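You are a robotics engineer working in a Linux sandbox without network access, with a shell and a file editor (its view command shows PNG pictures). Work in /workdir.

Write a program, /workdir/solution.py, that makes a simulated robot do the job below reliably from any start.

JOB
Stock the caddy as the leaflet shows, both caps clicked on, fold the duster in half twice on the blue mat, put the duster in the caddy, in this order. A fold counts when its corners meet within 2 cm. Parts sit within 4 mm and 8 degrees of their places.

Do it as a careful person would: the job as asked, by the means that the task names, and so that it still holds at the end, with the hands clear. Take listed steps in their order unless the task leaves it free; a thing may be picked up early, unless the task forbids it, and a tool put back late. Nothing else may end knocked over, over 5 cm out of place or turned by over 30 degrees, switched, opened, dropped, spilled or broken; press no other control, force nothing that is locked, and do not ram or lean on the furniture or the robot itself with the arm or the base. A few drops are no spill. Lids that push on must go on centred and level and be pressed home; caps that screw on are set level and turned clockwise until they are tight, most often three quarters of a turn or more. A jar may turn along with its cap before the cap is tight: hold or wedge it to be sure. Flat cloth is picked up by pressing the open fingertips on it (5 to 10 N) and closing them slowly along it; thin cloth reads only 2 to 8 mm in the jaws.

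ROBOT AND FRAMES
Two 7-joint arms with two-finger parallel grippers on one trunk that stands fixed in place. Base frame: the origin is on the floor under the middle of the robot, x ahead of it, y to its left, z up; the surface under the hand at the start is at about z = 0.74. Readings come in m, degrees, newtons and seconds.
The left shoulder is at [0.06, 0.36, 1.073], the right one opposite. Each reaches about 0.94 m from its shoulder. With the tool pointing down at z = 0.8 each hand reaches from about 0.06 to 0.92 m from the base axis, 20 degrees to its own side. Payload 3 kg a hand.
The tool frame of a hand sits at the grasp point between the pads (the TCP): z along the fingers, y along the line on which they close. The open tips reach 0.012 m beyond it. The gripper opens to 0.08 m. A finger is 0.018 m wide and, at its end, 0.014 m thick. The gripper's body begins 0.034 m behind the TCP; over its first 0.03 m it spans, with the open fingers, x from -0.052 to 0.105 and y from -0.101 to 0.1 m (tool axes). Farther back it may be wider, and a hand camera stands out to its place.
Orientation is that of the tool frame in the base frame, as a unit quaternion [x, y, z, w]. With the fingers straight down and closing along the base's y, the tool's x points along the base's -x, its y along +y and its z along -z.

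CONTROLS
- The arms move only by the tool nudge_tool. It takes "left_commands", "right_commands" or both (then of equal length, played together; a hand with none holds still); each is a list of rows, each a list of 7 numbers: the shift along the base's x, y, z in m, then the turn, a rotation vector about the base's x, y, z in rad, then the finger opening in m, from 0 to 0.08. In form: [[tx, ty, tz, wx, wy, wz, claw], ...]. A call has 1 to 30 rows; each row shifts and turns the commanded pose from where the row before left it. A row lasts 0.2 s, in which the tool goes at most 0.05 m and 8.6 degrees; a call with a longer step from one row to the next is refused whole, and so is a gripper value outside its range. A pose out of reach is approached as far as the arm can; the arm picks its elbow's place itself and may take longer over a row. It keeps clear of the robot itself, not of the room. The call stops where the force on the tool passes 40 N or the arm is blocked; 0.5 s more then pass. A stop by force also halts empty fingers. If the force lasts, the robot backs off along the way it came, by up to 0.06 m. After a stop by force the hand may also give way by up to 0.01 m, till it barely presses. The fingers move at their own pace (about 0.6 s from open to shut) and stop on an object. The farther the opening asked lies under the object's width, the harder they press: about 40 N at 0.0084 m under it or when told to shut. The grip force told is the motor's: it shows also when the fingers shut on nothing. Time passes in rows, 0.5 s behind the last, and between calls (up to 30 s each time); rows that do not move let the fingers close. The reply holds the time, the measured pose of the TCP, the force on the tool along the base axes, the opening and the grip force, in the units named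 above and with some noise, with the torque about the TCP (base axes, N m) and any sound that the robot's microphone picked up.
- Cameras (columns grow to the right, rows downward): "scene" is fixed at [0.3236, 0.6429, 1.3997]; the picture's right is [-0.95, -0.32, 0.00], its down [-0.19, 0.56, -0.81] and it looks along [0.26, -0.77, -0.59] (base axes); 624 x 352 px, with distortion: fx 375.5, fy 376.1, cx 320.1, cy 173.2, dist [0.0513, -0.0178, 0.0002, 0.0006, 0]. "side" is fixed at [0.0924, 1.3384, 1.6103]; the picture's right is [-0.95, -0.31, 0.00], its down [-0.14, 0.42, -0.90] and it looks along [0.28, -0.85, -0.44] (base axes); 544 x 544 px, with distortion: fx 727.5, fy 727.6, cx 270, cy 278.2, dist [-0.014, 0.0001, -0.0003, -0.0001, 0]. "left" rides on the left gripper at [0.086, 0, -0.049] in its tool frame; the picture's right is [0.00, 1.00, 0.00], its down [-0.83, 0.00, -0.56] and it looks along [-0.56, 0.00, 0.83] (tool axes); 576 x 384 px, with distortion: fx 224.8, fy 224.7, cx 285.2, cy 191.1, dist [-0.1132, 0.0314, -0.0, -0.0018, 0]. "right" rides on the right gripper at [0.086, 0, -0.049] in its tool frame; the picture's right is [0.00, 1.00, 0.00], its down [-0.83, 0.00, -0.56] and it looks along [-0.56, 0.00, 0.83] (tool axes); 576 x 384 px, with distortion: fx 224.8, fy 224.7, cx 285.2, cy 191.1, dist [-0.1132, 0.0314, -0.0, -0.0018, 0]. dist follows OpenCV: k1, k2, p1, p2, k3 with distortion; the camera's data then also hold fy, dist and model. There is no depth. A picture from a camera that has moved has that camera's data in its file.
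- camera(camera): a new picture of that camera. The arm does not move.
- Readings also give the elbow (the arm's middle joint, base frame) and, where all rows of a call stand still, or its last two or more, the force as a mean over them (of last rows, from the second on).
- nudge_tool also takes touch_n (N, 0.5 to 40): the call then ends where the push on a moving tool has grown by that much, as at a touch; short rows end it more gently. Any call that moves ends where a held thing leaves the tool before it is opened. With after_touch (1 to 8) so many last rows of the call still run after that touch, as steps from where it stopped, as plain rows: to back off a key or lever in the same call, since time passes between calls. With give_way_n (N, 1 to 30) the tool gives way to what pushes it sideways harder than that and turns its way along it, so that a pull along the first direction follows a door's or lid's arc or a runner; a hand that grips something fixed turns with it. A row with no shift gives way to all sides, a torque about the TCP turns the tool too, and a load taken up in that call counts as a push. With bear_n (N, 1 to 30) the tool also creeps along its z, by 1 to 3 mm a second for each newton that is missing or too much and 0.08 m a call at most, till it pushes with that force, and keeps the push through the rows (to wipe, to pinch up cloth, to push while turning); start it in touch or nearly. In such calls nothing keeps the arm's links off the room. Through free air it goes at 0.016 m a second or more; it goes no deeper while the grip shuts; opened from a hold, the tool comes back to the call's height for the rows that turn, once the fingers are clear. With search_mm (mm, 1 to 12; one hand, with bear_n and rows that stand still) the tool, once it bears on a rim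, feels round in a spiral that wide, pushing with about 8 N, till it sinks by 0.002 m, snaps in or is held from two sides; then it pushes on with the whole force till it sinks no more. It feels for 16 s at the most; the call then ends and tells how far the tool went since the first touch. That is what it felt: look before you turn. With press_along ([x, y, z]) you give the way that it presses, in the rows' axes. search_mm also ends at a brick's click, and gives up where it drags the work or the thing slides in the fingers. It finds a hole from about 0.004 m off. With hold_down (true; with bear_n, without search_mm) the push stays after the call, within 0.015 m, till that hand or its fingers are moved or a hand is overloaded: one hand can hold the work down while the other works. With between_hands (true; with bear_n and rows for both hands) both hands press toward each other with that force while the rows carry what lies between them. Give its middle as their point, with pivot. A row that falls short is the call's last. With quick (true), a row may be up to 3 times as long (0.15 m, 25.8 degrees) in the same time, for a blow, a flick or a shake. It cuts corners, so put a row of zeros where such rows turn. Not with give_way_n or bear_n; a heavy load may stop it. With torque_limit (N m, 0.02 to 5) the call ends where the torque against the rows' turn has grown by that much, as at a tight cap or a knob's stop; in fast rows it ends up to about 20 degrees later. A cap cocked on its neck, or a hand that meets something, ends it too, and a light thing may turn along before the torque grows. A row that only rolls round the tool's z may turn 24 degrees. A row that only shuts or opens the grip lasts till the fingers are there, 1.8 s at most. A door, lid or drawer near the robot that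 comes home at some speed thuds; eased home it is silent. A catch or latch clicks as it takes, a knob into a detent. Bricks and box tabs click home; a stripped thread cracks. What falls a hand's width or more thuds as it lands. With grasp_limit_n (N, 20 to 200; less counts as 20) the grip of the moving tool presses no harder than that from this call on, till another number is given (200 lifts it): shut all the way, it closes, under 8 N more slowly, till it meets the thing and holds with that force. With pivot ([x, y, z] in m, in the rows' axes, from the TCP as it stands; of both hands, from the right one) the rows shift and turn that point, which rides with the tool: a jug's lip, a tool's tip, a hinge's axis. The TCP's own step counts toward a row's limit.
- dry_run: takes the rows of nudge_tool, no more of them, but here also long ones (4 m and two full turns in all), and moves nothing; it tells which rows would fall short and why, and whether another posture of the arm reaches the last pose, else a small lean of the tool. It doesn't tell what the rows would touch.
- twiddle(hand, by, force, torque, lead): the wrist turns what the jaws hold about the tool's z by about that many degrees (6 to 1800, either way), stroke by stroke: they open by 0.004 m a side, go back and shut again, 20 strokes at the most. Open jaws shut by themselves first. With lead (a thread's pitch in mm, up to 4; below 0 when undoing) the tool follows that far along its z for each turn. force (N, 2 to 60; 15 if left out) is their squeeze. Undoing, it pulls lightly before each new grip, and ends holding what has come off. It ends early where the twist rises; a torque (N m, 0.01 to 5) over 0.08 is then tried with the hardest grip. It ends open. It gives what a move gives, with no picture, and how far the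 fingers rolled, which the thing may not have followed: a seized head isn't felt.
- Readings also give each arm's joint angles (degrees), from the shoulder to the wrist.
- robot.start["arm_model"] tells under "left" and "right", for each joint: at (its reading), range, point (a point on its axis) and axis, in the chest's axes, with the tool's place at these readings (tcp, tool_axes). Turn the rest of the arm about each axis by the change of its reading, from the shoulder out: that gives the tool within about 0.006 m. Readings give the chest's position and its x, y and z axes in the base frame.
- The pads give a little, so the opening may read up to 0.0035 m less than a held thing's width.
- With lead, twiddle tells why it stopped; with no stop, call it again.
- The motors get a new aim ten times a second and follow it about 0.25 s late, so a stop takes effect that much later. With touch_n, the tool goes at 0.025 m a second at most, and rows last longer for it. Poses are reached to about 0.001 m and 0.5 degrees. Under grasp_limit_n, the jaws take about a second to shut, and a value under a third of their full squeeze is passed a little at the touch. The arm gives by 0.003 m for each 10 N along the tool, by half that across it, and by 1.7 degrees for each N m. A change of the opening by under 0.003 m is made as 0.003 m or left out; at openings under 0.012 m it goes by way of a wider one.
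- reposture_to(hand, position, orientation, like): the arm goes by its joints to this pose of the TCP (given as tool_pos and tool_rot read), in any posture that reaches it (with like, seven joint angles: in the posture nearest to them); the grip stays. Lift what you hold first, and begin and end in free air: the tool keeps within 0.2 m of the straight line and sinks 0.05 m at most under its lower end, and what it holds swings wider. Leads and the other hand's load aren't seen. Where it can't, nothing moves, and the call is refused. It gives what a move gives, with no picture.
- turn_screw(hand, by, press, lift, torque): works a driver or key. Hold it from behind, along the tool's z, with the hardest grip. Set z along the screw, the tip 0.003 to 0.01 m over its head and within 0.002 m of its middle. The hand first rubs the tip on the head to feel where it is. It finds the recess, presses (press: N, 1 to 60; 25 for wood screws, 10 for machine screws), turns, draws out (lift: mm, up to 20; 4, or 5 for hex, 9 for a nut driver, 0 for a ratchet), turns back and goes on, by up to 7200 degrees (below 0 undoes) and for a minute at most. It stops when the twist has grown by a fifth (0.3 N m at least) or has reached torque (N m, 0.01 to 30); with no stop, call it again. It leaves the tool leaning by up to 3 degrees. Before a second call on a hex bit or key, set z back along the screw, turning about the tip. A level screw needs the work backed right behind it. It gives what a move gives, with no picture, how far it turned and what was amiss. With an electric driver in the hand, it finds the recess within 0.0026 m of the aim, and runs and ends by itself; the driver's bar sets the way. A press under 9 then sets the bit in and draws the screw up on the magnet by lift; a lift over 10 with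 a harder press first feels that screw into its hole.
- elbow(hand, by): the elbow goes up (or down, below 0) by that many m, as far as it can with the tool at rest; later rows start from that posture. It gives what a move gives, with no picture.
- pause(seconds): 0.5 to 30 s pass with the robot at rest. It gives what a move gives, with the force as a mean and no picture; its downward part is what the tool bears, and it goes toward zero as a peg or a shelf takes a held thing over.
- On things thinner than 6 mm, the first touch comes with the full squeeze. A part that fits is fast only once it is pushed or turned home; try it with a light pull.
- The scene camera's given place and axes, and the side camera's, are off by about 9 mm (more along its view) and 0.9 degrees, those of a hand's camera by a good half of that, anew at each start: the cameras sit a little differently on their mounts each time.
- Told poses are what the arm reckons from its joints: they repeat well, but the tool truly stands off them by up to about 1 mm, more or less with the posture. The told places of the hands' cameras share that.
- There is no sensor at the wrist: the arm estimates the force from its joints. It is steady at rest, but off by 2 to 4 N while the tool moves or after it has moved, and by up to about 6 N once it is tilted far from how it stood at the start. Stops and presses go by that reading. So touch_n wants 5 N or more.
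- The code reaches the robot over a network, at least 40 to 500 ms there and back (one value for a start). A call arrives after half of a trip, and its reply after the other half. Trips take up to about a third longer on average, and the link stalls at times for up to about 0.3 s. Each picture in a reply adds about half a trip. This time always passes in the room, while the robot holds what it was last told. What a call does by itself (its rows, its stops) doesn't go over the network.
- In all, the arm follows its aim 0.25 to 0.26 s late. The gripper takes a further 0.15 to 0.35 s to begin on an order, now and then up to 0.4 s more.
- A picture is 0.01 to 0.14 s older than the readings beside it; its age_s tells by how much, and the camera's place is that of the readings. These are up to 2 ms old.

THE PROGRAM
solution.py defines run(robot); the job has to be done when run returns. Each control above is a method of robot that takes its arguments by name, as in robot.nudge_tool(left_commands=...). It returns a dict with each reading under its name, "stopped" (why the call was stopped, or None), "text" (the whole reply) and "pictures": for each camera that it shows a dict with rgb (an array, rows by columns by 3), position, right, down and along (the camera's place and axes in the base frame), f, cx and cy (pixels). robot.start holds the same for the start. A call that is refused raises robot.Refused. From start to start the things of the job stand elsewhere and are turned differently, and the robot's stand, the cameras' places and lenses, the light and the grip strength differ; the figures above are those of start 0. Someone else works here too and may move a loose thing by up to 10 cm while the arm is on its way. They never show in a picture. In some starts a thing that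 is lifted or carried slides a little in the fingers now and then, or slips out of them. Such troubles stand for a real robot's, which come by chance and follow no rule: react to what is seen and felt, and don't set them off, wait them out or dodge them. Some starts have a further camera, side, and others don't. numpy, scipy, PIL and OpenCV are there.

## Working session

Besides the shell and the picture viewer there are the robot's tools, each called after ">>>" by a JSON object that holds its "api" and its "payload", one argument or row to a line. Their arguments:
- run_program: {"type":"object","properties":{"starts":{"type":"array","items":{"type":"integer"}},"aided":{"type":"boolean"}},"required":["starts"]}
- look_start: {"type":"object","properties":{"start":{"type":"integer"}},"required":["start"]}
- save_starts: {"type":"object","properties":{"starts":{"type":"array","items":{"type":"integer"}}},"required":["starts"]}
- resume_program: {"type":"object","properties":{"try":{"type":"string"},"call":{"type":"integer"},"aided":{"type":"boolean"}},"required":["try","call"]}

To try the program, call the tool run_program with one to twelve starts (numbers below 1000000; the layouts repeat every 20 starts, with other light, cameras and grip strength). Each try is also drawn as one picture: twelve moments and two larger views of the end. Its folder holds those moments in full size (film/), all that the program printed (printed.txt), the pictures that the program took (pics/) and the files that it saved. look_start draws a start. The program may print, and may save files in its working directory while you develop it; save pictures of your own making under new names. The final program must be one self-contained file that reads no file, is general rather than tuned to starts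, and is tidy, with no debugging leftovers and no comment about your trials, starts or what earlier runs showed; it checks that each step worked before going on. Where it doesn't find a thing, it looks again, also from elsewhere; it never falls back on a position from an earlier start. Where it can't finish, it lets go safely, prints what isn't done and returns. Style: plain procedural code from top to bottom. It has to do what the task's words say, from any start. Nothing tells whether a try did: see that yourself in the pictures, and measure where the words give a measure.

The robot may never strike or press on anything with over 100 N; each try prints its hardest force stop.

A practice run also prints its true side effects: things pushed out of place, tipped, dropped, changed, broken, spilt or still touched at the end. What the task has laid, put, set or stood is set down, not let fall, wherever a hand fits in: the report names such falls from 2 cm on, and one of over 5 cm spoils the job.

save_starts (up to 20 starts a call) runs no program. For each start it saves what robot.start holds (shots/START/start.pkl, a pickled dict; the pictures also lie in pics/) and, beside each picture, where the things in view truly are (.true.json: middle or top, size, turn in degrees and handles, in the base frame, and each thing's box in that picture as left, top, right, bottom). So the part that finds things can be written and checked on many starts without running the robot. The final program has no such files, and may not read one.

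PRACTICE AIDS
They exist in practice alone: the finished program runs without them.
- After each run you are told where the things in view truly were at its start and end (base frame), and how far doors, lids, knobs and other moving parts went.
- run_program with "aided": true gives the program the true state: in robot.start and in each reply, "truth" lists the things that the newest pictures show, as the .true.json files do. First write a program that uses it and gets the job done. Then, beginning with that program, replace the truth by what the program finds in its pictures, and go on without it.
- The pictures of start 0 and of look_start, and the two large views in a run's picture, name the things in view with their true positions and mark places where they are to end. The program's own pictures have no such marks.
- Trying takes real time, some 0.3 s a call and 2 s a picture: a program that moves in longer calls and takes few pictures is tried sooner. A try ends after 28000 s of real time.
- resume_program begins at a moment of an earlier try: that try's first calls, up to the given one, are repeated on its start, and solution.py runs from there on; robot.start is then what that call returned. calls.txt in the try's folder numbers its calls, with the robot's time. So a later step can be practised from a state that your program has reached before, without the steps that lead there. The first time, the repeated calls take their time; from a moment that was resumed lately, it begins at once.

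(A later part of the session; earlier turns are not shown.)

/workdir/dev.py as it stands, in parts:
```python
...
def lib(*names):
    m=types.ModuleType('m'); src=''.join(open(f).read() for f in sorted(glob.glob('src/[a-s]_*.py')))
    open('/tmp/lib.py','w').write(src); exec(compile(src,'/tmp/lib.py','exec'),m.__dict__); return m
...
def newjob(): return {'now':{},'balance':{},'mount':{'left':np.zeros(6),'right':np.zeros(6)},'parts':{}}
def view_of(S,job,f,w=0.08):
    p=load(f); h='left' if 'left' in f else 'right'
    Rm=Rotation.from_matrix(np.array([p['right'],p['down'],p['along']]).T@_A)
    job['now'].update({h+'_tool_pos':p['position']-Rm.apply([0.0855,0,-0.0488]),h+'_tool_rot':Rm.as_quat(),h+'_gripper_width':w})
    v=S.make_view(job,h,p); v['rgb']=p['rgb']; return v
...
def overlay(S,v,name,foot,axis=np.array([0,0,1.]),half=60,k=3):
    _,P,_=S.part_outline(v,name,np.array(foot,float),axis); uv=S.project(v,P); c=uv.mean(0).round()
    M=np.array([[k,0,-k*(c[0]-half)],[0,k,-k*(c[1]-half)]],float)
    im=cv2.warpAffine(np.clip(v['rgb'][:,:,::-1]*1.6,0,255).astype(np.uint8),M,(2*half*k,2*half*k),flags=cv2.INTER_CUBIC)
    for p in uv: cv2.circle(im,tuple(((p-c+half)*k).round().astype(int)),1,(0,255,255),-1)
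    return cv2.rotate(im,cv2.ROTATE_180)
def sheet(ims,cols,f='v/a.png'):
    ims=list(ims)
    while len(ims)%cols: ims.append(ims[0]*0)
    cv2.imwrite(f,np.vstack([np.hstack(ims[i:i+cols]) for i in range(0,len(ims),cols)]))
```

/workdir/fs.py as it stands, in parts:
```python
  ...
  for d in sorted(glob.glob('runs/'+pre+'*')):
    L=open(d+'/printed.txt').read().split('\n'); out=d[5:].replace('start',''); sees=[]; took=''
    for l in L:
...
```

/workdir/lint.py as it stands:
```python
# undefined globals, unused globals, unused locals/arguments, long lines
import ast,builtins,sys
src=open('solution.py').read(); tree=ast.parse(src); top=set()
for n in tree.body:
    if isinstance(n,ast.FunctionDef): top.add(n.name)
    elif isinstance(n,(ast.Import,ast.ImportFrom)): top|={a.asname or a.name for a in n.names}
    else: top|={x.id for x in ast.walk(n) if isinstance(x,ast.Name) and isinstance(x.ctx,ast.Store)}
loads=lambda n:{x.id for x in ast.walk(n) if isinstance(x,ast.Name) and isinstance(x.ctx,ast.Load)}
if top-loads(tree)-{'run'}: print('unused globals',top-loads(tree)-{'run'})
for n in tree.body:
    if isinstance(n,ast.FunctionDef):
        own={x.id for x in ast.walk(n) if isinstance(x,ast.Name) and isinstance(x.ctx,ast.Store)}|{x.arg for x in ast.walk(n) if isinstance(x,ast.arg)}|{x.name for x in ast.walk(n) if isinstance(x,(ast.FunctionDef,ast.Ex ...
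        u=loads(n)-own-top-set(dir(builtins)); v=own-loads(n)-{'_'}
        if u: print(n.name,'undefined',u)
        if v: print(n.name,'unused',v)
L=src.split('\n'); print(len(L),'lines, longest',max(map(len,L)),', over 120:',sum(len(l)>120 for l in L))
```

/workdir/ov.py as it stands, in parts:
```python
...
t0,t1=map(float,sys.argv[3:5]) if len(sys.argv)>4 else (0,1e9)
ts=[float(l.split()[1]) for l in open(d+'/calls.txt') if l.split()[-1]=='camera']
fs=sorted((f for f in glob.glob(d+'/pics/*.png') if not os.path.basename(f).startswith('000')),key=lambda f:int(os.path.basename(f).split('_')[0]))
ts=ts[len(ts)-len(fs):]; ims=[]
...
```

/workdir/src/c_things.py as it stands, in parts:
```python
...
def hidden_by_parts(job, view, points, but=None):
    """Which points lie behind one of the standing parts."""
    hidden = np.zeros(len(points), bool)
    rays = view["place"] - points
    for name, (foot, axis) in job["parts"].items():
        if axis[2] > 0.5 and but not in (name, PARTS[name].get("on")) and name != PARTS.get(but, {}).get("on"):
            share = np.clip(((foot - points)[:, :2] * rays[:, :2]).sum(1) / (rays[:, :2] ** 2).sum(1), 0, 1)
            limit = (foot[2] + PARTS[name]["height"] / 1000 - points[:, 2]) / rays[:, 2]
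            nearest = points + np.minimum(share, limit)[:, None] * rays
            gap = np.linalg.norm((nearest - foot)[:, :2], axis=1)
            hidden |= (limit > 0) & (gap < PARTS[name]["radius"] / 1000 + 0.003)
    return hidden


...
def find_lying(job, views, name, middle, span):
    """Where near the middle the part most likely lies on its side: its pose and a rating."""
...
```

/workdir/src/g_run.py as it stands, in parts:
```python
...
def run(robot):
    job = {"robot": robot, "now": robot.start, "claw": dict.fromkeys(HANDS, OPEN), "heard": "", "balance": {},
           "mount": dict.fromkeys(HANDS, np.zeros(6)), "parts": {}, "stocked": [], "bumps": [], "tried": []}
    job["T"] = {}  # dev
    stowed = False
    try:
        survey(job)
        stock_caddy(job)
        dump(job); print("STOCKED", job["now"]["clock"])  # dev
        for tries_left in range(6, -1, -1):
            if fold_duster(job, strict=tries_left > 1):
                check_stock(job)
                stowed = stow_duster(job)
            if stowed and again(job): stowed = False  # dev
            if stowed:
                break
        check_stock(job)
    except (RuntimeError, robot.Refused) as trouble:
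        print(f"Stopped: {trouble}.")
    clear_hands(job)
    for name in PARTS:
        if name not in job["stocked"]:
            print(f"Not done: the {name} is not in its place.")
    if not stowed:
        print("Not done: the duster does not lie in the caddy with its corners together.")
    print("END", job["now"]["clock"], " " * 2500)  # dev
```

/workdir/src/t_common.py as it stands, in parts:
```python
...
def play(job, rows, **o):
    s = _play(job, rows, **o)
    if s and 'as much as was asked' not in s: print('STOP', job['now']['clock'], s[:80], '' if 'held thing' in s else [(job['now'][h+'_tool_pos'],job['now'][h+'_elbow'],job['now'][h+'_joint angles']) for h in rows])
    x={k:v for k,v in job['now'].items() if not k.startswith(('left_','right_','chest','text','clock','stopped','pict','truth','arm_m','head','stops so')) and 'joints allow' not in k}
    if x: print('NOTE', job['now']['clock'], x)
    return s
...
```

>>> {"api": "run_program", "payload": {
  "starts": [21,22,24,30],
  "aided": true
}}

```text
start 21: the program ran to its end; ended at 1647 s after 614 calls; force stops 0; side effects: ck swabs on the floor; picture: runs/076_start21/film.png
truly, at the start (base frame, m): screen spray middle [0.753, -0.2, 0.788], turned -52.0 degrees; swab tube middle [0.622, -0.233, 0.775], turned 135.0 degrees; dusting brush middle [0.793, -0.371, 0.777], turned 138.0 degrees; key cleaner middle [0.768, -0.295, 0.78], turned -116.0 degrees; spray cap middle [0.69, -0.203, 0.753], turned 39.0 degrees; tube cap middle [0.583, -0.135, 0.748], turned 86.0 degrees; duster middle [0.605, 0.035, 0.766], its own corners [[0.566, 0.007, 0.741], [0.628, -0.037, 0.741], [0.588, -0.048, 0.756], [0.628, 0.112, 0.741]], 17% lying open; blue mat top [0.747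, -0.157, 0.74], turned -90.0 degrees; caddy top [0.542, -0.386, 0.744], turned -90.0 degrees; caddy middle [0.574, -0.386, 0.752], turned -90.0 degrees; postal box lid flap middle [0.602, 0.3, 0.741], turned to 0.0 degrees (shut 90.0, open 0.0); postal box right lid wing middle [0.49, 0.394, 0.741], turned to 0.0 degrees (shut 90.0, open 0.0); keyboard middle [0.29, -0.708, 1.044], turned -180.0 degrees; postal box lid middle [0.602, 0.397, 0.741], turned to 0.0 degrees (shut 90.0, open 0.0); postal box left lid wing middle [0.714, 0.394, 0.741], turned to 0.0 degrees (shut 90.0, open 0.0); caddy leaflet middle [0.924, -0.058, 0.873], turned -98.0 degrees
truly, at the end (base frame, m): screen spray middle [0.667, -0.319, 0.792], turned -41.0 degrees; swab tube middle [0.299, 0.061, 0.013], turned -137.0 degrees; dusting brush middle [0.467, -0.156, 0.767], turned 21.0 degrees; key cleaner middle [0.513, -0.168, 0.749], turned 13.0 degrees; spray cap middle [0.667, -0.319, 0.831], turned 33.0 degrees; tube cap middle [0.46, -0.145, 0.748], turned -99.0 degrees; duster middle [0.605, 0.035, 0.766], its own corners [[0.566, 0.007, 0.741], [0.628, -0.037, 0.741], [0.588, -0.048, 0.756], [0.628, 0.112, 0.741]], 17% lying open; blue mat top [0.747, -0.157, 0.74], turned -90.0 degrees; caddy top [0.542, -0.385, 0.744], turned -90.0 degrees; caddy middle [0.574, -0.385, 0.752], turned -90.0 degrees; postal box right lid wing middle [0.49, 0.394, 0.741], turned to 0.0 degrees (shut 90.0, open 0.0); postal box right back ear middle [0.48, 0.5, 0.741], turned to 0.0 degrees (shut 90.0, open 0.0); postal box lid middle [0.602, 0.397, 0.741], turned to 0.0 degrees (shut 90.0, open 0.0); postal box back wall middle [0.602, 0.499, 0.741], turned to -0.0 degrees (shut 90.0, open 0.0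); postal box lid flap middle [0.602, 0.3, 0.741], turned to 0.0 degrees (shut 90.0, open 0.0); postal box middle [0.602, 0.607, 0.741], turned -180.0 degrees
truly, parts that move: postal box lid flap turns from 90 (shut) to 0 (open) degrees: 0 at the start, 0 to 0 on the way, 0 at the end; postal box right lid wing turns from 90 (shut) to 0 (open) degrees: 0 at the start, 0 to 0 on the way, 0 at the end; postal box lid turns from 90 (shut) to 0 (open) degrees: 0 at the start, 0 to 0 on the way, 0 at the end; postal box left lid wing turns from 90 (shut) to 0 (open) degrees: 0 at the start, 0 to 0 on the way, 0 at the end; postal box right back ear turns from 90 (shut) to 0 (open) degrees: 0 at the start, 0 to 0 on the way, 0 at the end; postal box back wall turns from 90 (shut) to 0 (open) degrees: -0 at the start, -0 to -0 on the way, -0 at the end

start 22: the program ran to its end; ended at 1515 s after 683 calls; force stops 3, the hardest at 54 N; side effects: none; picture: runs/076_start22/film.png
truly, at the start (base frame, m): screen spray middle [0.645, -0.112, 0.788], turned -2.0 degrees; swab tube middle [0.859, -0.442, 0.775], turned -165.0 degrees; dusting brush middle [0.79, -0.149, 0.777], turned -145.0 degrees; key cleaner middle [0.836, -0.268, 0.78], turned -106.0 degrees; spray cap middle [0.564, -0.124, 0.753], turned -67.0 degrees; tube cap middle [0.682, -0.165, 0.748], turned -146.0 degrees; duster middle [0.65, 0.013, 0.765], its own corners [[0.609, 0.004, 0.741], [0.631, -0.064, 0.741], [0.585, -0.053, 0.741], [0.716, 0.047, 0.741]], 18% lying open; blue mat top [0.847, -0.157, 0.74], turned -90.0 degrees; caddy top [0.631, -0.347, 0.744], turned -130.0 degrees; postal box lid flap middle [0.702, 0.3, 0.741], turned to 0.0 degrees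 (shut 90.0, open 0.0); caddy middle [0.655, -0.368, 0.752], turned -130.0 degrees; postal box right lid wing middle [0.59, 0.394, 0.741], turned to 0.0 degrees (shut 90.0, open 0.0); keyboard middle [0.39, -0.708, 1.044], turned -180.0 degrees; postal box lid middle [0.702, 0.397, 0.741], turned to 0.0 degrees (shut 90.0, open 0.0); postal box left lid wing middle [0.814, 0.394, 0.741], turned to 0.0 degrees (shut 90.0, open 0.0); postal box right back ear middle [0.58, 0.5, 0.741], turned to 0.0 degrees (shut 90.0, open 0.0)
truly, at the end (base frame, m): screen spray middle [0.617, -0.251, 0.769], turned -24.0 degrees; swab tube middle [0.736, -0.416, 0.779], turned -35.0 degrees; dusting brush middle [0.706, -0.45, 0.781], turned -38.0 degrees; key cleaner middle [0.679, -0.482, 0.784], turned -110.0 degrees; spray cap middle [0.543, -0.206, 0.753], turned -23.0 degrees; tube cap middle [0.736, -0.416, 0.815], turned -87.0 degrees; duster middle [0.655, 0.021, 0.76], its own corners [[0.609, 0.005, 0.741], [0.634, -0.062, 0.741], [0.593, -0.051, 0.743], [0.718, 0.057, 0.741]], 20% lying open; blue mat top [0.847, -0.157, 0.74], turned -90.0 degrees; caddy top [0.631, -0.347, 0.744], turned -130.0 degrees; caddy middle [0.655, -0.368, 0.752], turned -130.0 degrees; postal box right lid wing middle [0.59, 0.394, 0.741], turned to 0.0 degrees (shut 90.0, open 0.0); postal box right back ear middle [0.58, 0.5, 0.741], turned to 0.0 degrees (shut 90.0, open 0.0); postal box lid middle [0.702, 0.397, 0.741], turned to 0.0 degrees (shut 90.0, open 0.0); postal box back wall middle [0.702, 0.499, 0.741], turned to -0.0 degrees (shut 90.0, open 0.0); postal box lid flap middle [0.702, 0.3, 0.741], turned to 0.0 degrees (shut 90.0, open 0.0); postal box right side middle [0.58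, 0.607, 0.741], turned to 0.0 degrees (shut 90.0, open 0.0)
truly, parts that move: postal box lid flap turns from 90 (shut) to 0 (open) degrees: 0 at the start, 0 to 0 on the way, 0 at the end; postal box right lid wing turns from 90 (shut) to 0 (open) degrees: 0 at the start, 0 to 0 on the way, 0 at the end; postal box lid turns from 90 (shut) to 0 (open) degrees: 0 at the start, 0 to 0 on the way, 0 at the end; postal box left lid wing turns from 90 (shut) to 0 (open) degrees: 0 at the start, 0 to 0 on the way, 0 at the end; postal box right back ear turns from 90 (shut) to 0 (open) degrees: 0 at the start, 0 to 0 on the way, 0 at the end; postal box back wall turns from 90 (shut) to 0 (open) degrees: -0 at the start, -0 to -0 on the way, -0 at the end; tool box lid turns from 0 (shut) to 105 (open) degrees: -0 at the start, -0 to -0 on the way, -0 at the end; postal box right side turns from 90 (shut) to 0 (open) degrees: 0 at the start, 0 to 0 on the way, 0 at the end

start 24: the program ran to its end; ended at 1327 s after 470 calls; force stops 0; side effects: ck lid on the floor; picture: runs/076_start24/film.png
truly, at the start (base frame, m): screen spray middle [0.437, -0.24, 0.788], turned 23.0 degrees; swab tube middle [0.598, -0.274, 0.775], turned 95.0 degrees; dusting brush middle [0.524, -0.213, 0.777], turned 43.0 degrees; key cleaner middle [0.531, -0.341, 0.78], turned -100.0 degrees; spray cap middle [0.22, -0.231, 0.753], turned -96.0 degrees; tube cap middle [0.243, -0.134, 0.748], turned 131.0 degrees; duster middle [0.455, 0.002, 0.76], its own corners [[0.42, -0.008, 0.741], [0.476, -0.066, 0.741], [0.437, -0.082, 0.772], [0.509, 0.114, 0.742]], 24% lying open; blue mat top [0.547, -0.157, 0.74], turned -90.0 degrees; caddy top [0.342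, -0.386, 0.744], turned -90.0 degrees; caddy middle [0.374, -0.386, 0.752], turned -90.0 degrees; caddy leaflet middle [0.755, -0.204, 0.873], turned -96.0 degrees
truly, at the end (base frame, m): screen spray middle [0.467, -0.319, 0.792], turned 52.0 degrees; swab tube middle [0.466, -0.369, 0.779], turned 73.0 degrees; dusting brush middle [0.466, -0.415, 0.781], turned 37.0 degrees; key cleaner middle [0.547, -0.382, 0.749], turned 144.0 degrees; spray cap middle [0.467, -0.319, 0.831], turned 20.0 degrees; tube cap middle [-0.762, -0.919, 0.014], turned 105.0 degrees; duster middle [0.455, 0.002, 0.76], its own corners [[0.42, -0.008, 0.741], [0.476, -0.066, 0.741], [0.437, -0.082, 0.772], [0.509, 0.114, 0.742]], 24% lying open; blue mat top [0.547, -0.157, 0.74], turned -90.0 degrees; caddy top [0.342, -0.385, 0.744], turned -90.0 degrees; caddy middle [0.374, -0.385, 0.752], turned -90.0 degrees; postal box lid middle [0.402, 0.397, 0.741], turned to 0.0 degrees (shut 90.0, open 0.0); postal box left lid wing middle [0.514, 0.394, 0.741], turned to 0.0 degrees (shut 90.0, open 0.0); postal box back wall middle [0.402, 0.499, 0.741], turned to -0.0 degrees (shut 90.0, open 0.0); postal box left back ear middle [0.524, 0.5, 0.741], turned to 0.0 degrees (shut 90.0, open 0.0); postal box lid flap middle [0.402, 0.3, 0.741], turned to 0.0 degrees (shut 90.0, open 0.0); postal box right lid wing middle [0.29, 0.394, 0.741], turned to 0.0 degrees (shut 90.0, open 0.0)
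truly, parts that move: postal box lid flap turns from 90 (shut) to 0 (open) degrees: 0 at the start, 0 to 0 on the way, 0 at the end; postal box lid turns from 90 (shut) to 0 (open) degrees: 0 at the start, 0 to 0 on the way, 0 at the end; postal box left lid wing turns from 90 (shut) to 0 (open) degrees: 0 at the start, 0 to 0 on the way, 0 at the end; postal box right lid wing turns from 90 (shut) to 0 (open) degrees: 0 at the start, 0 to 0 on the way, 0 at the end; postal box back wall turns from 90 (shut) to 0 (open) degrees: -0 at the start, -0 to -0 on the way, -0 at the end; postal box left back ear turns from 90 (shut) to 0 (open) degrees: 0 at the start, 0 to 0 on the way, 0 at the end; postal box right back ear turns from 90 (shut) to 0 (open) degrees: 0 at the start, 0 to 0 on the way, 0 at the end

start 30: the program ran to its end; ended at 797 s after 336 calls; force stops 0; side effects: none; picture: runs/076_start30/film.png
truly, at the start (base frame, m): screen spray middle [0.81, -0.245, 0.788], turned 131.0 degrees; swab tube middle [0.861, -0.35, 0.775], turned -165.0 degrees; dusting brush middle [0.53, -0.099, 0.777], turned -66.0 degrees; key cleaner middle [0.77, -0.356, 0.78], turned -123.0 degrees; spray cap middle [0.778, -0.184, 0.753], turned -50.0 degrees; tube cap middle [0.596, -0.17, 0.748], turned 161.0 degrees; duster middle [0.604, -0.04, 0.76], its own corners [[0.568, -0.051, 0.741], [0.624, -0.114, 0.741], [0.566, -0.116, 0.792], [0.665, 0.081, 0.742]], 25% lying open; blue mat top [0.797, -0.157, 0.74], turned -90.0 degrees; caddy top [0.632, -0.313, 0.744], turned 173.0 degrees; caddy middle [0.629, -0.345, 0.752], turned 173.0 degrees; postal box lid flap middle [0.652, 0.3, 0.741], turned to 0.0 degrees (shut 90.0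, open 0.0); keyboard middle [0.34, -0.708, 1.044], turned -180.0 degrees; postal box right lid wing middle [0.54, 0.394, 0.741], turned to 0.0 degrees (shut 90.0, open 0.0)
truly, at the end (base frame, m): screen spray middle [0.684, -0.444, 0.792], turned 85.0 degrees; swab tube middle [0.632, -0.439, 0.779], turned 68.0 degrees; dusting brush middle [0.587, -0.432, 0.781], turned 54.0 degrees; key cleaner middle [0.747, -0.398, 0.749], turned 162.0 degrees; spray cap middle [0.684, -0.444, 0.831], turned -72.0 degrees; tube cap middle [0.632, -0.439, 0.815], turned -116.0 degrees; duster middle [0.605, -0.04, 0.757], its own corners [[0.568, -0.05, 0.741], [0.624, -0.116, 0.741], [0.573, -0.118, 0.76], [0.666, 0.08, 0.743]], 26% lying open; blue mat top [0.797, -0.157, 0.74], turned -90.0 degrees; caddy top [0.632, -0.313, 0.744], turned 173.0 degrees; caddy middle [0.629, -0.345, 0.752], turned 173.0 degrees; postal box right lid wing middle [0.54, 0.394, 0.741], turned to 0.0 degrees (shut 90.0, open 0.0); postal box right back ear middle [0.53, 0.5, 0.741], turned to 0.0 degrees (shut 90.0, open 0.0); postal box lid middle [0.652, 0.397, 0.741], turned to 0.0 degrees (shut 90.0, open 0.0); postal box back wall middle [0.652, 0.499, 0.741], turned to -0.0 degrees (shut 90.0, open 0.0); postal box lid flap middle [0.652, 0.3, 0.741], turned to 0.0 degrees (shut 90.0, open 0.0); postal box right side middle [0.53, 0.607, 0.741], turned to 0.0 degrees (shut 90.0, open 0.0)
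truly, parts that move: postal box lid flap turns from 90 (shut) to 0 (open) degrees: 0 at the start, 0 to 0 on the way, 0 at the end; postal box right lid wing turns from 90 (shut) to 0 (open) degrees: 0 at the start, 0 to 0 on the way, 0 at the end; postal box right back ear turns from 90 (shut) to 0 (open) degrees: 0 at the start, 0 to 0 on the way, 0 at the end; tool box lid turns from 0 (shut) to 105 (open) degrees: -0 at the start, -0 to -0 on the way, -0 at the end; postal box lid turns from 90 (shut) to 0 (open) degrees: 0 at the start, 0 to 0 on the way, 0 at the end; postal box left lid wing turns from 90 (shut) to 0 (open) degrees: 0 at the start, 0 to 0 on the way, 0 at the end; postal box back wall turns from 90 (shut) to 0 (open) degrees: -0 at the start, -0 to -0 on the way, -0 at the end; postal box left back ear turns from 90 (shut) to 0 (open) degrees: 0 at the start, 0 to 0 on the way, 0 at the end
```

```bash
cd /workdir && grep -m2 TRUE runs/076_start21/printed.txt | cut -c1-400; cat > rl.py <<'E'
# rl.py prefix [max per part]: compact recovery log
import sys,glob,re
M=int(sys.argv[2]) if len(sys.argv)>2 else 4
mm=lambda s:'('+' '.join(str(round(1000*float(x))) for x in re.findall(r'-?\d+\.\d*(?:e-\d+)?',s)[:3])+')'
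for d in sorted(glob.glob('runs/'+sys.argv[1].replace('_','_start')+'*')):
    out=d; n=0; last=''
    for l in open(d+'/printed.txt'):
        w=l.split(); B=re.findall(r'\[([^\[\]]*)\]',l)
        if not w: continue
        if w[0]=='==': out+='\n'+l.strip(); n=0
        elif w[0] in('FAILED','Stopped:'): out+='\n  '+l.strip()[:50]; n=0
        elif w[0]=='standing': last=f's{w[-2]}/{w[-1]}'
        elif w[0]=='lying': last+=f' l{w[-2]}/{w[-1]} h{w[-3]}'
        elif w[0]=='search':
            n+=1
            if n<=M: out+=f'\n  {mm(B[0])} {last}'.replace('0.','.')
            else: out+='+'
        elif n>M: pass
        elif w[0]=='hollow': out+=' o'+w[1]
        elif w[0]=='TRUE': out+=' T'+(mm(B[0]) if B else '')
        elif w[0]=='turn': out+=f" turn[{' '.join(B[2].replace('.','').split())}]{round(1000*float(w[-1]))}"
        elif w[0]=='gripped': out+=f' w{1000*float(w[1]):.0f}'
        elif w[0]=='aside': out+=f' to{mm(B[0]).replace(" 740","")}{round(1000*float(w[-4]))}'
        elif w[0]=='STOP': out+=f' STOP{w[1]}'+('slip' if 'held thing' in l else '')
        elif w[0]=='seated' and float(w[-1])>.5: out+=' seated'
    print(out)
E
python rl.py 076 4
```

```text
  TRUE 254.2 [{'centre': [0.63, -0.206, 0.753], 'yaw': 163.0, 'tilt': 90, 'foot_top_z': [0.735, 0.771]}]
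  TRUE 300.3 [{'centre': [0.456, -0.118, 0.753], 'yaw': 32.0, 'tilt': 90, 'foot_top_z': [0.739, 0.767]}]
runs/076_start21
== screen spray 34.8 STOP57.5slip
  (754 -201 740) s.68/.92 l.51/.47 h172 STOP96.3slip
  (753 -202 740) s.7/.89 l.59/.43 h164 seated
== spray cap 148.1
  (694 -194 740) s.83/.93 l.87/.61 h174 o0.05 seated
== swab tube 215.9
  (644 -155 753) s.31/.46 l.91/.73 h-106 T(630 -206 753) turn[74 0]23 w25 to(459 -115)41
  (483 -162 753) s.4/.49 l.91/.71 h122 T(456 -118 753) turn[122 -45]10 w25 to(459 -115)41 STOP315.1slip
  (429 -100 753) s.41/.41 l.87/.91 h-58 T(449 -130 753) turn[-58 0]39 w24 to(459 -115)41 STOP374.4slip
  FAILED the swab tube was not found T(299 61 13)
== tube cap 446.7
  (641 -109 740) s.74/.71 l.65/.54 h-161 o1.92 T(641 -109 748) turn[-30 -45]10 w26 to(459 -115)41
  (468 -114 754) s.7/.4 l.91/.88 h128 o0.08 T(464 -108 754) turn[128 -45]10 w26 to(459 -115)41
  (460 -118 740) s.79/.91 l.79/.64 h-108 o-0.03 to(459 -145)41
  (459 -146 740) s.83/.88 l.82/.58 h-108 o-0.0 to(459 -145)41++++++
  FAILED the tube cap is not in its place T(459 -145 748)
== dusting brush 1293.9
  (796 -357 750) s.06/.51 l.81/.96 h-105 T(786 -394 751) turn[75 0]20 w19 to(459 -145)41
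  (487 -175 750) s.13/.42 l.54/.48 h119
  (487 -175 750) s.13/.47 l.54/.53 h119
  (488 -175 750) s.13/.53 l.56/.51 h120++
  FAILED the dusting brush was not found T(462 -149 767)
== key cleaner 1464.3
  (742 -302 749) s.34/.51 l.6/.88 h66 T(759 -266 749) turn[66 10]1 w17 to(459 -145)41
  (626 -518 749) s.2/.49 l.44/.53 h90
  (647 -520 749) s.22/.5 l.43/.38 h130
  (642 -525 749) s.19/.49 l.41/.38 h121++
  FAILED the key cleaner was not found T(513 -168 749) seated seated
runs/076_start22
== screen spray 30.4
  (644 -133 756) s.06/.3 l.47/.78 h82 T(651 -85 756) turn[82 20]-4 w31 to(619 -208)2
  (618 -208 756) s.35/.32 l.64/.38 h-69
  (618 -209 756) s.32/.36 l.64/.39 h-68
  (624 -207 756) s.32/.28 l.64/.46 h-78+
  FAILED the screen spray was not found T(620 -230 775)
== spray cap 202.7
  (566 -112 740) s.84/.9 l.92/.67 h174 o0.02 to(559 -208)17
  (559 -208 740) s.87/.9 l.92/.62 h176 o0.0 to(559 -208)17
  (559 -208 740) s.88/.92 l.92/.59 h174 o0.04 to(559 -208)17
  (559 -207 740) s.85/.88 l.93/.67 h176 o0.04 to(559 -208)17++
  FAILED the spray cap is not in its place T(560 -207 753)
== swab tube 756.7
  (836 -452 753) s.42/.39 l.84/.99 h-158 T(803 -464 753) turn[22 0]2 w25 to(559 -208)17
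  (550 -266 753) s.31/.4 l.79/.94 h126 T(530 -237 753) turn[126 -45]10 STOP835.5
  (550 -266 753) s.3/.42 l.78/.93 h126 T(530 -237 753) turn[126 -45]10 STOP864.6
  (550 -266 753) s.3/.42 l.78/.94 h126 T(530 -237 753) turn[126 -45]10 STOP894.5++
== tube cap 987.0
  (713 -111 740) s.72/.64 l.56/.44 h-168 o1.5 T(712 -110 748) turn[-60 -15]12 w27 to(559 122)35
  (561 119 740) s.72/.67 l.64/.4 h30 o1.74 T(560 121 748) turn[120 -45]10 w26 to(589 -208)9
  (612 -177 740) s.74/.67 l.61/.53 h-101 o1.32 T(612 -176 748) turn[60 -45]8 w26 to(589 -208)9
  (611 -205 754) s.56/.44 l.74/.84 h111 o1.24 T(609 -196 753) turn[111 -45]10 w26 to(589 -208)9+
== dusting brush 1237.4
  (780 -144 750) s.16/.4 l.78/.89 h-45 T(807 -170 751) turn[-45 10]26 w19 to(739 -178)31
  (751 -220 750) s.22/.34 l.79/.96 h104 T(741 -182 751) turn[104 -45]10 w19 to(739 -148)23
  (738 -145 740) s.97/.96 l.47/.47 h-11 seated
== key cleaner 1369.0
  (1139 -522 749) s.44/.26 l.57/.36 h45
  (756 -212 749) s.26/.19 l.56/.85 h48 T(783 -181 749) turn[48 0]20 w17 to(709 -178)32
  (724 -233 749) s.22/.29 l.59/.93 h106 T(713 -193 749) turn[106 -45]10 w17 to(769 -178)28
  (768 -170 740) s.89/.89 l.45/.39 h-5 seated seated seated seated seated
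runs/076_start24
== screen spray 33.0
  (433 -262 756) s.05/.3 l.49/.77 h78 T(443 -215 756) turn[78 20]-10 w30 to(260 95)41
  (318 62 756) s.25/.33 l.66/.87 h155 T(274 83 756) turn[155 -45]10 w31 to(260 125)41
  (259 124 740) s.68/.85 l.44/.29 h163 seated
== spray cap 247.5
  (332 -133 752) s.57/.33 l.91/.92 h-139 o0.76 T(323 -141 753) turn[41 -45]10 w24 to(260 125)41
  (262 123 740) s.75/.89 l.83/.62 h173 o-0.03 seated
== swab tube 385.8
  (616 -276 753) s.33/.5 l.76/.99 h175 T(580 -273 753) turn[-5 -30]14 w25 to(260 125)41
  (310 104 753) s.39/.36 l.86/.99 h158 T(277 118 753) turn[158 -45]10 w25 to(260 125)40
  (258 127 740) s.91/.94 l.56/.28 h-150 seated
== tube cap 562.8
  (323 -140 754) s.65/.44 l.89/.54 h-178 o0.13 T(316 -135 754) turn[182 10]29 w26 to(290 124)42
  (301 113 754) s.77/.41 l.92/.5 h172 o0.15 T(297 123 754) turn[172 -45]10 w26 to(260 -85)41
  (252 -84 740) s.73/.5 l.84/.41 h151 o-0.05
  (246 -78 754) s.64/.45 l.84/.82 h-10 o1.19 T(254 -80 754) turn[170 10]28 w26 to(290 124)42+
  FAILED the tube cap was not found T(-762 -919 14)
== dusting brush 938.1
  (539 -209 750) s.12/.38 l.69/.92 h-170 T(502 -216 751) turn[190 20]15 w19 to(260 -85)41
  (296 -109 750) s.12/.47 l.79/.9 h144 T(265 -88 751) turn[144 -45]10 w19 to(260 -85)41 STOP1065.2slip
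  (288 -100 750) s.17/.38 l.76/.85 h140 T(259 -76 751) turn[140 -45]10 w19 to(260 -85)41
  (258 -83 740) s.57/.91 l.46/.43 h102 seated
== key cleaner 1188.6
  (654 -73 749) s.34/.24 l.41/.3 h-74
  (677 70 749) s.26/.2 l.44/.23 h-76
  (659 64 749) s.23/.23 l.46/.23 h-57
  (656 62 749) s.28/.22 l.45/.24 h-54+
  FAILED the key cleaner was not found T(547 -382 749) seated seated seated
runs/076_start30
== screen spray 31.6
  (796 -258 740) s.72/.88 l.44/.46 h-14 seated
== spray cap 120.8
  (778 -168 740) s.87/.93 l.92/.54 h176 o0.02 seated
== swab tube 179.9
  (780 -427 753) s.32/.41 l.79/.78 h45 T(818 -391 753) turn[45 -15]-12 w0 to(569 124)42
  (836 -359 753) s.35/.44 l.88/.89 h-136 T(811 -384 753) turn[44 20]-8 w24 to(569 94)42
  (605 54 753) s.38/.46 l.94/.96 h133 T(582 81 753) turn[133 -45]10 w24 to(749 -176)19
  (748 -174 740) s.93/.96 l.55/.5 h-154 STOP353.9slip+
== tube cap 398.0
  (529 -189 740) s.81/.89 l.83/.65 h-107 o-0.0 seated
== dusting brush 469.2
  (513 -109 750) s.28/.46 l.74/.9 h-24 T(548 -125 751) turn[156 -30]-2 w19 to(749 -146)13
  (758 -189 750) s.18/.45 l.78/.97 h107 T(747 -153 751) turn[107 -45]6 w19 to(749 -176)19
  (748 -173 740) s.95/.93 l.46/.47 h-16 seated
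== key cleaner 616.2
  (756 -356 749) s.21/.48 l.51/.86 h1 T(797 -356 749) turn[1 0]30 w0 to(599 124)34
  (744 -457 749) s.27/.55 l.5/.49 h116
  (774 -391 749) s.34/.56 l.54/.51 h172
  (749 -451 749) s.27/.52 l.48/.49 h123++
  FAILED the key cleaner was not found T(747 -398 749) seated seated seated seated seated
```

```bash
cd /workdir; grep -A1 -m2 'STOP 8[36]' runs/076_start22/printed.txt | cut -c1-220; grep gripped runs/076_start22/printed.txt | cut -c1-100 | head -8; cat > rc.py <<'E'
# cases for the fallen-part finder from the drop tests: (run, name, time, truth) with the pictures before it
from dev import *
import os,re
def cases(pre='076'):
    out=[]
    for d in sorted(glob.glob('runs/'+pre+'*')):
        ts=[float(l.split()[1]) for l in open(d+'/calls.txt') if l.split()[-1]=='camera']
        fs=sorted((f for f in glob.glob(d+'/pics/*.png') if not os.path.basename(f).startswith('000')),key=lambda f:int(os.path.basename(f).split('_')[0]))
        ts=ts[len(ts)-len(fs):]
        for l in open(d+'/printed.txt'):
            if l.startswith('STATE'): st=eval(l[6:])
            if l.startswith('=='): name=' '.join(l.split()[1:3]); t0=float(l.split()[-1])
            if l.startswith('  TRUE'):
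                t=float(l.split()[1]); T=eval(l[l.index('['):])
                if T: out.append(dict(run=d[-2:],name=name,t=t,T=T[0],st=st,pics=[f for u,f in zip(ts,fs) if t0<u<=t and 'right' in f]))
                t0=t
    return out
def job_of(c):
    job=newjob(); job['mount']['right']=np.array(c['st']['mount'])
    for k in ('mat','leaflet','caddy'): job[k]=np.array(c['st'][k])
    return job
E
python - <<'E'
from rc import *
S=lib(); ims=[]
for c in cases():
    if c['name']=='tube cap' and c['run']=='24' and c['T']['centre'][2]>.7:
        job=job_of(c); V=[view_of(S,job,f,.06) for f in c['pics'][-2:]]; print(c['t'],c['T'])
        pose,r=S.find_lying(job,V,c['name'],np.array(c['T']['centre']),.04)
        ims+=[overlay(S,v,c['name'],*pose,half=32,k=3) for v in V]
sheet(ims[:12],6)
E
```

```text
STOP 835.5 stopped in row 13 (right hand): the force on the tool passed its limit at 54 N ( [([0.52, -0.2213, 0.7783], [0.24, -0.2369, 1.316], [39.1, 27.4, -12.5, 134.9, -80.2, 39.7, -22.5])]
    standing [ 0.5361 -0.2369  0.74  ] 0.31 0.48
--
STOP 864.6 stopped in row 13 (right hand): the force on the tool passed its limit at 48 N ( [([0.5186, -0.2203, 0.7744], [0.234, -0.2209, 1.312], [45.4, 28.8, -18.5, 134.9, -78.5, 37.3, -22.7])]
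    standing [ 0.5367 -0.2429  0.74  ] 0.3 0.33
  gripped 0.0308 [ 0.6518 -0.0694  0.7553] [82. 20. -0.]
  gripped 0.0247 [ 0.7862 -0.4726  0.7564] [22.  0.  0.]
  gripped 0.0247 [ 0.5185 -0.2241  0.7556] [126. -45.   0.]
  gripped 0.0266 [ 0.7126 -0.1116  0.7563] [-60. -15.  -0.]
  gripped 0.0258 [0.5606 0.1191 0.756 ] [120. -45.  -0.]
  gripped 0.0258 [ 0.6124 -0.1769  0.7575] [ 61. -45.   0.]
  gripped 0.0258 [ 0.6066 -0.1928  0.7567] [111. -45.  -0.]
  gripped 0.0186 [ 0.8117 -0.1752  0.7566] [-45.  10.  -0.]
613.2 {'centre': [0.316, -0.135, 0.754], 'yaw': 87.0, 'tilt': 90, 'foot_top_z': [0.734, 0.773]}
    lying [ 0.3235 -0.1347  0.7535] 178 0.49 0.94
669.1 {'centre': [0.297, 0.123, 0.754], 'yaw': 64.0, 'tilt': 90, 'foot_top_z': [0.734, 0.773]}
    lying [0.3044 0.1192 0.7535] 157 0.49 0.98
768.2 {'centre': [0.254, -0.08, 0.754], 'yaw': -102.0, 'tilt': 90, 'foot_top_z': [0.734, 0.773]}
    lying [ 0.2623 -0.0817  0.7535] 166 0.48 0.76
826.4 {'centre': [0.297, 0.123, 0.753], 'yaw': -116.0, 'tilt': 90, 'foot_top_z': [0.734, 0.772]}
    lying [0.2734 0.1318 0.7535] -23 0.49 0.53
```

View /workdir/v/a.png

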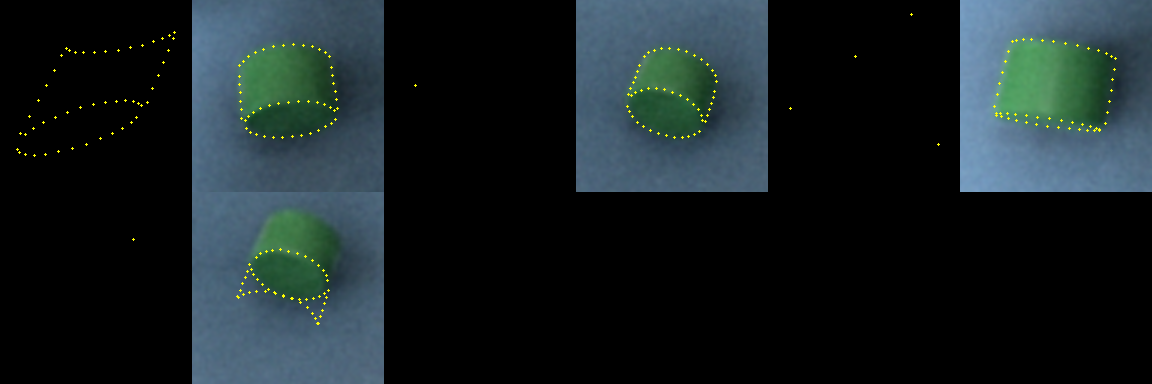

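```bash
cd /workdir && for d in runs/076*; do echo $d $(ls $d/pics/*.png | wc -l) $(grep -c camera $d/calls.txt) $(ls $d/pics/*scene.png | wc -l) $(grep -c TRUE $d/printed.txt); done; ls runs/076_start24/pics | grep png | sort -n | sed -n 28,60p | tr '\n' ' '; cat runs/076_start24/pics/$(ls runs/076_start24/pics | grep right.json | sed -n 30p) | tr -d ' \n' | cut -c1-600
```

```text
runs/076_start21 185 181 14 13
runs/076_start22 199 195 17 16
runs/076_start24 142 138 15 14
runs/076_start30 110 106 8 7
093_right.png 096_right.png 100_right.png 102_right.png 104_right.png 110_right.png 116_right.png 118_right.png 127_right.png 131_right.png 135_right.png 137_right.png 138_scene.png 150_right.png 153_right.png 156_right.png 159_right.png 161_right.png 167_right.png 172_right.png 174_right.png 183_right.png 185_right.png 188_right.png 190_right.png 191_scene.png 203_right.png 206_right.png 209_right.png 212_right.png 213_scene.png 226_right.png 228_right.png {"position":[0.2531,-0.1556,1.0287],"right":[-0.006,1.0,-0.004],"down":[0.8267,0.0072,0.5626],"along":[0.5626,0.0001,-0.8268],"f":224.8,"cx":285.2,"cy":191.1,"fy":224.7,"dist":[-0.1132,0.0314,-0.0,-0.0018,0],"model":"radial","age_s":0.045}
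```

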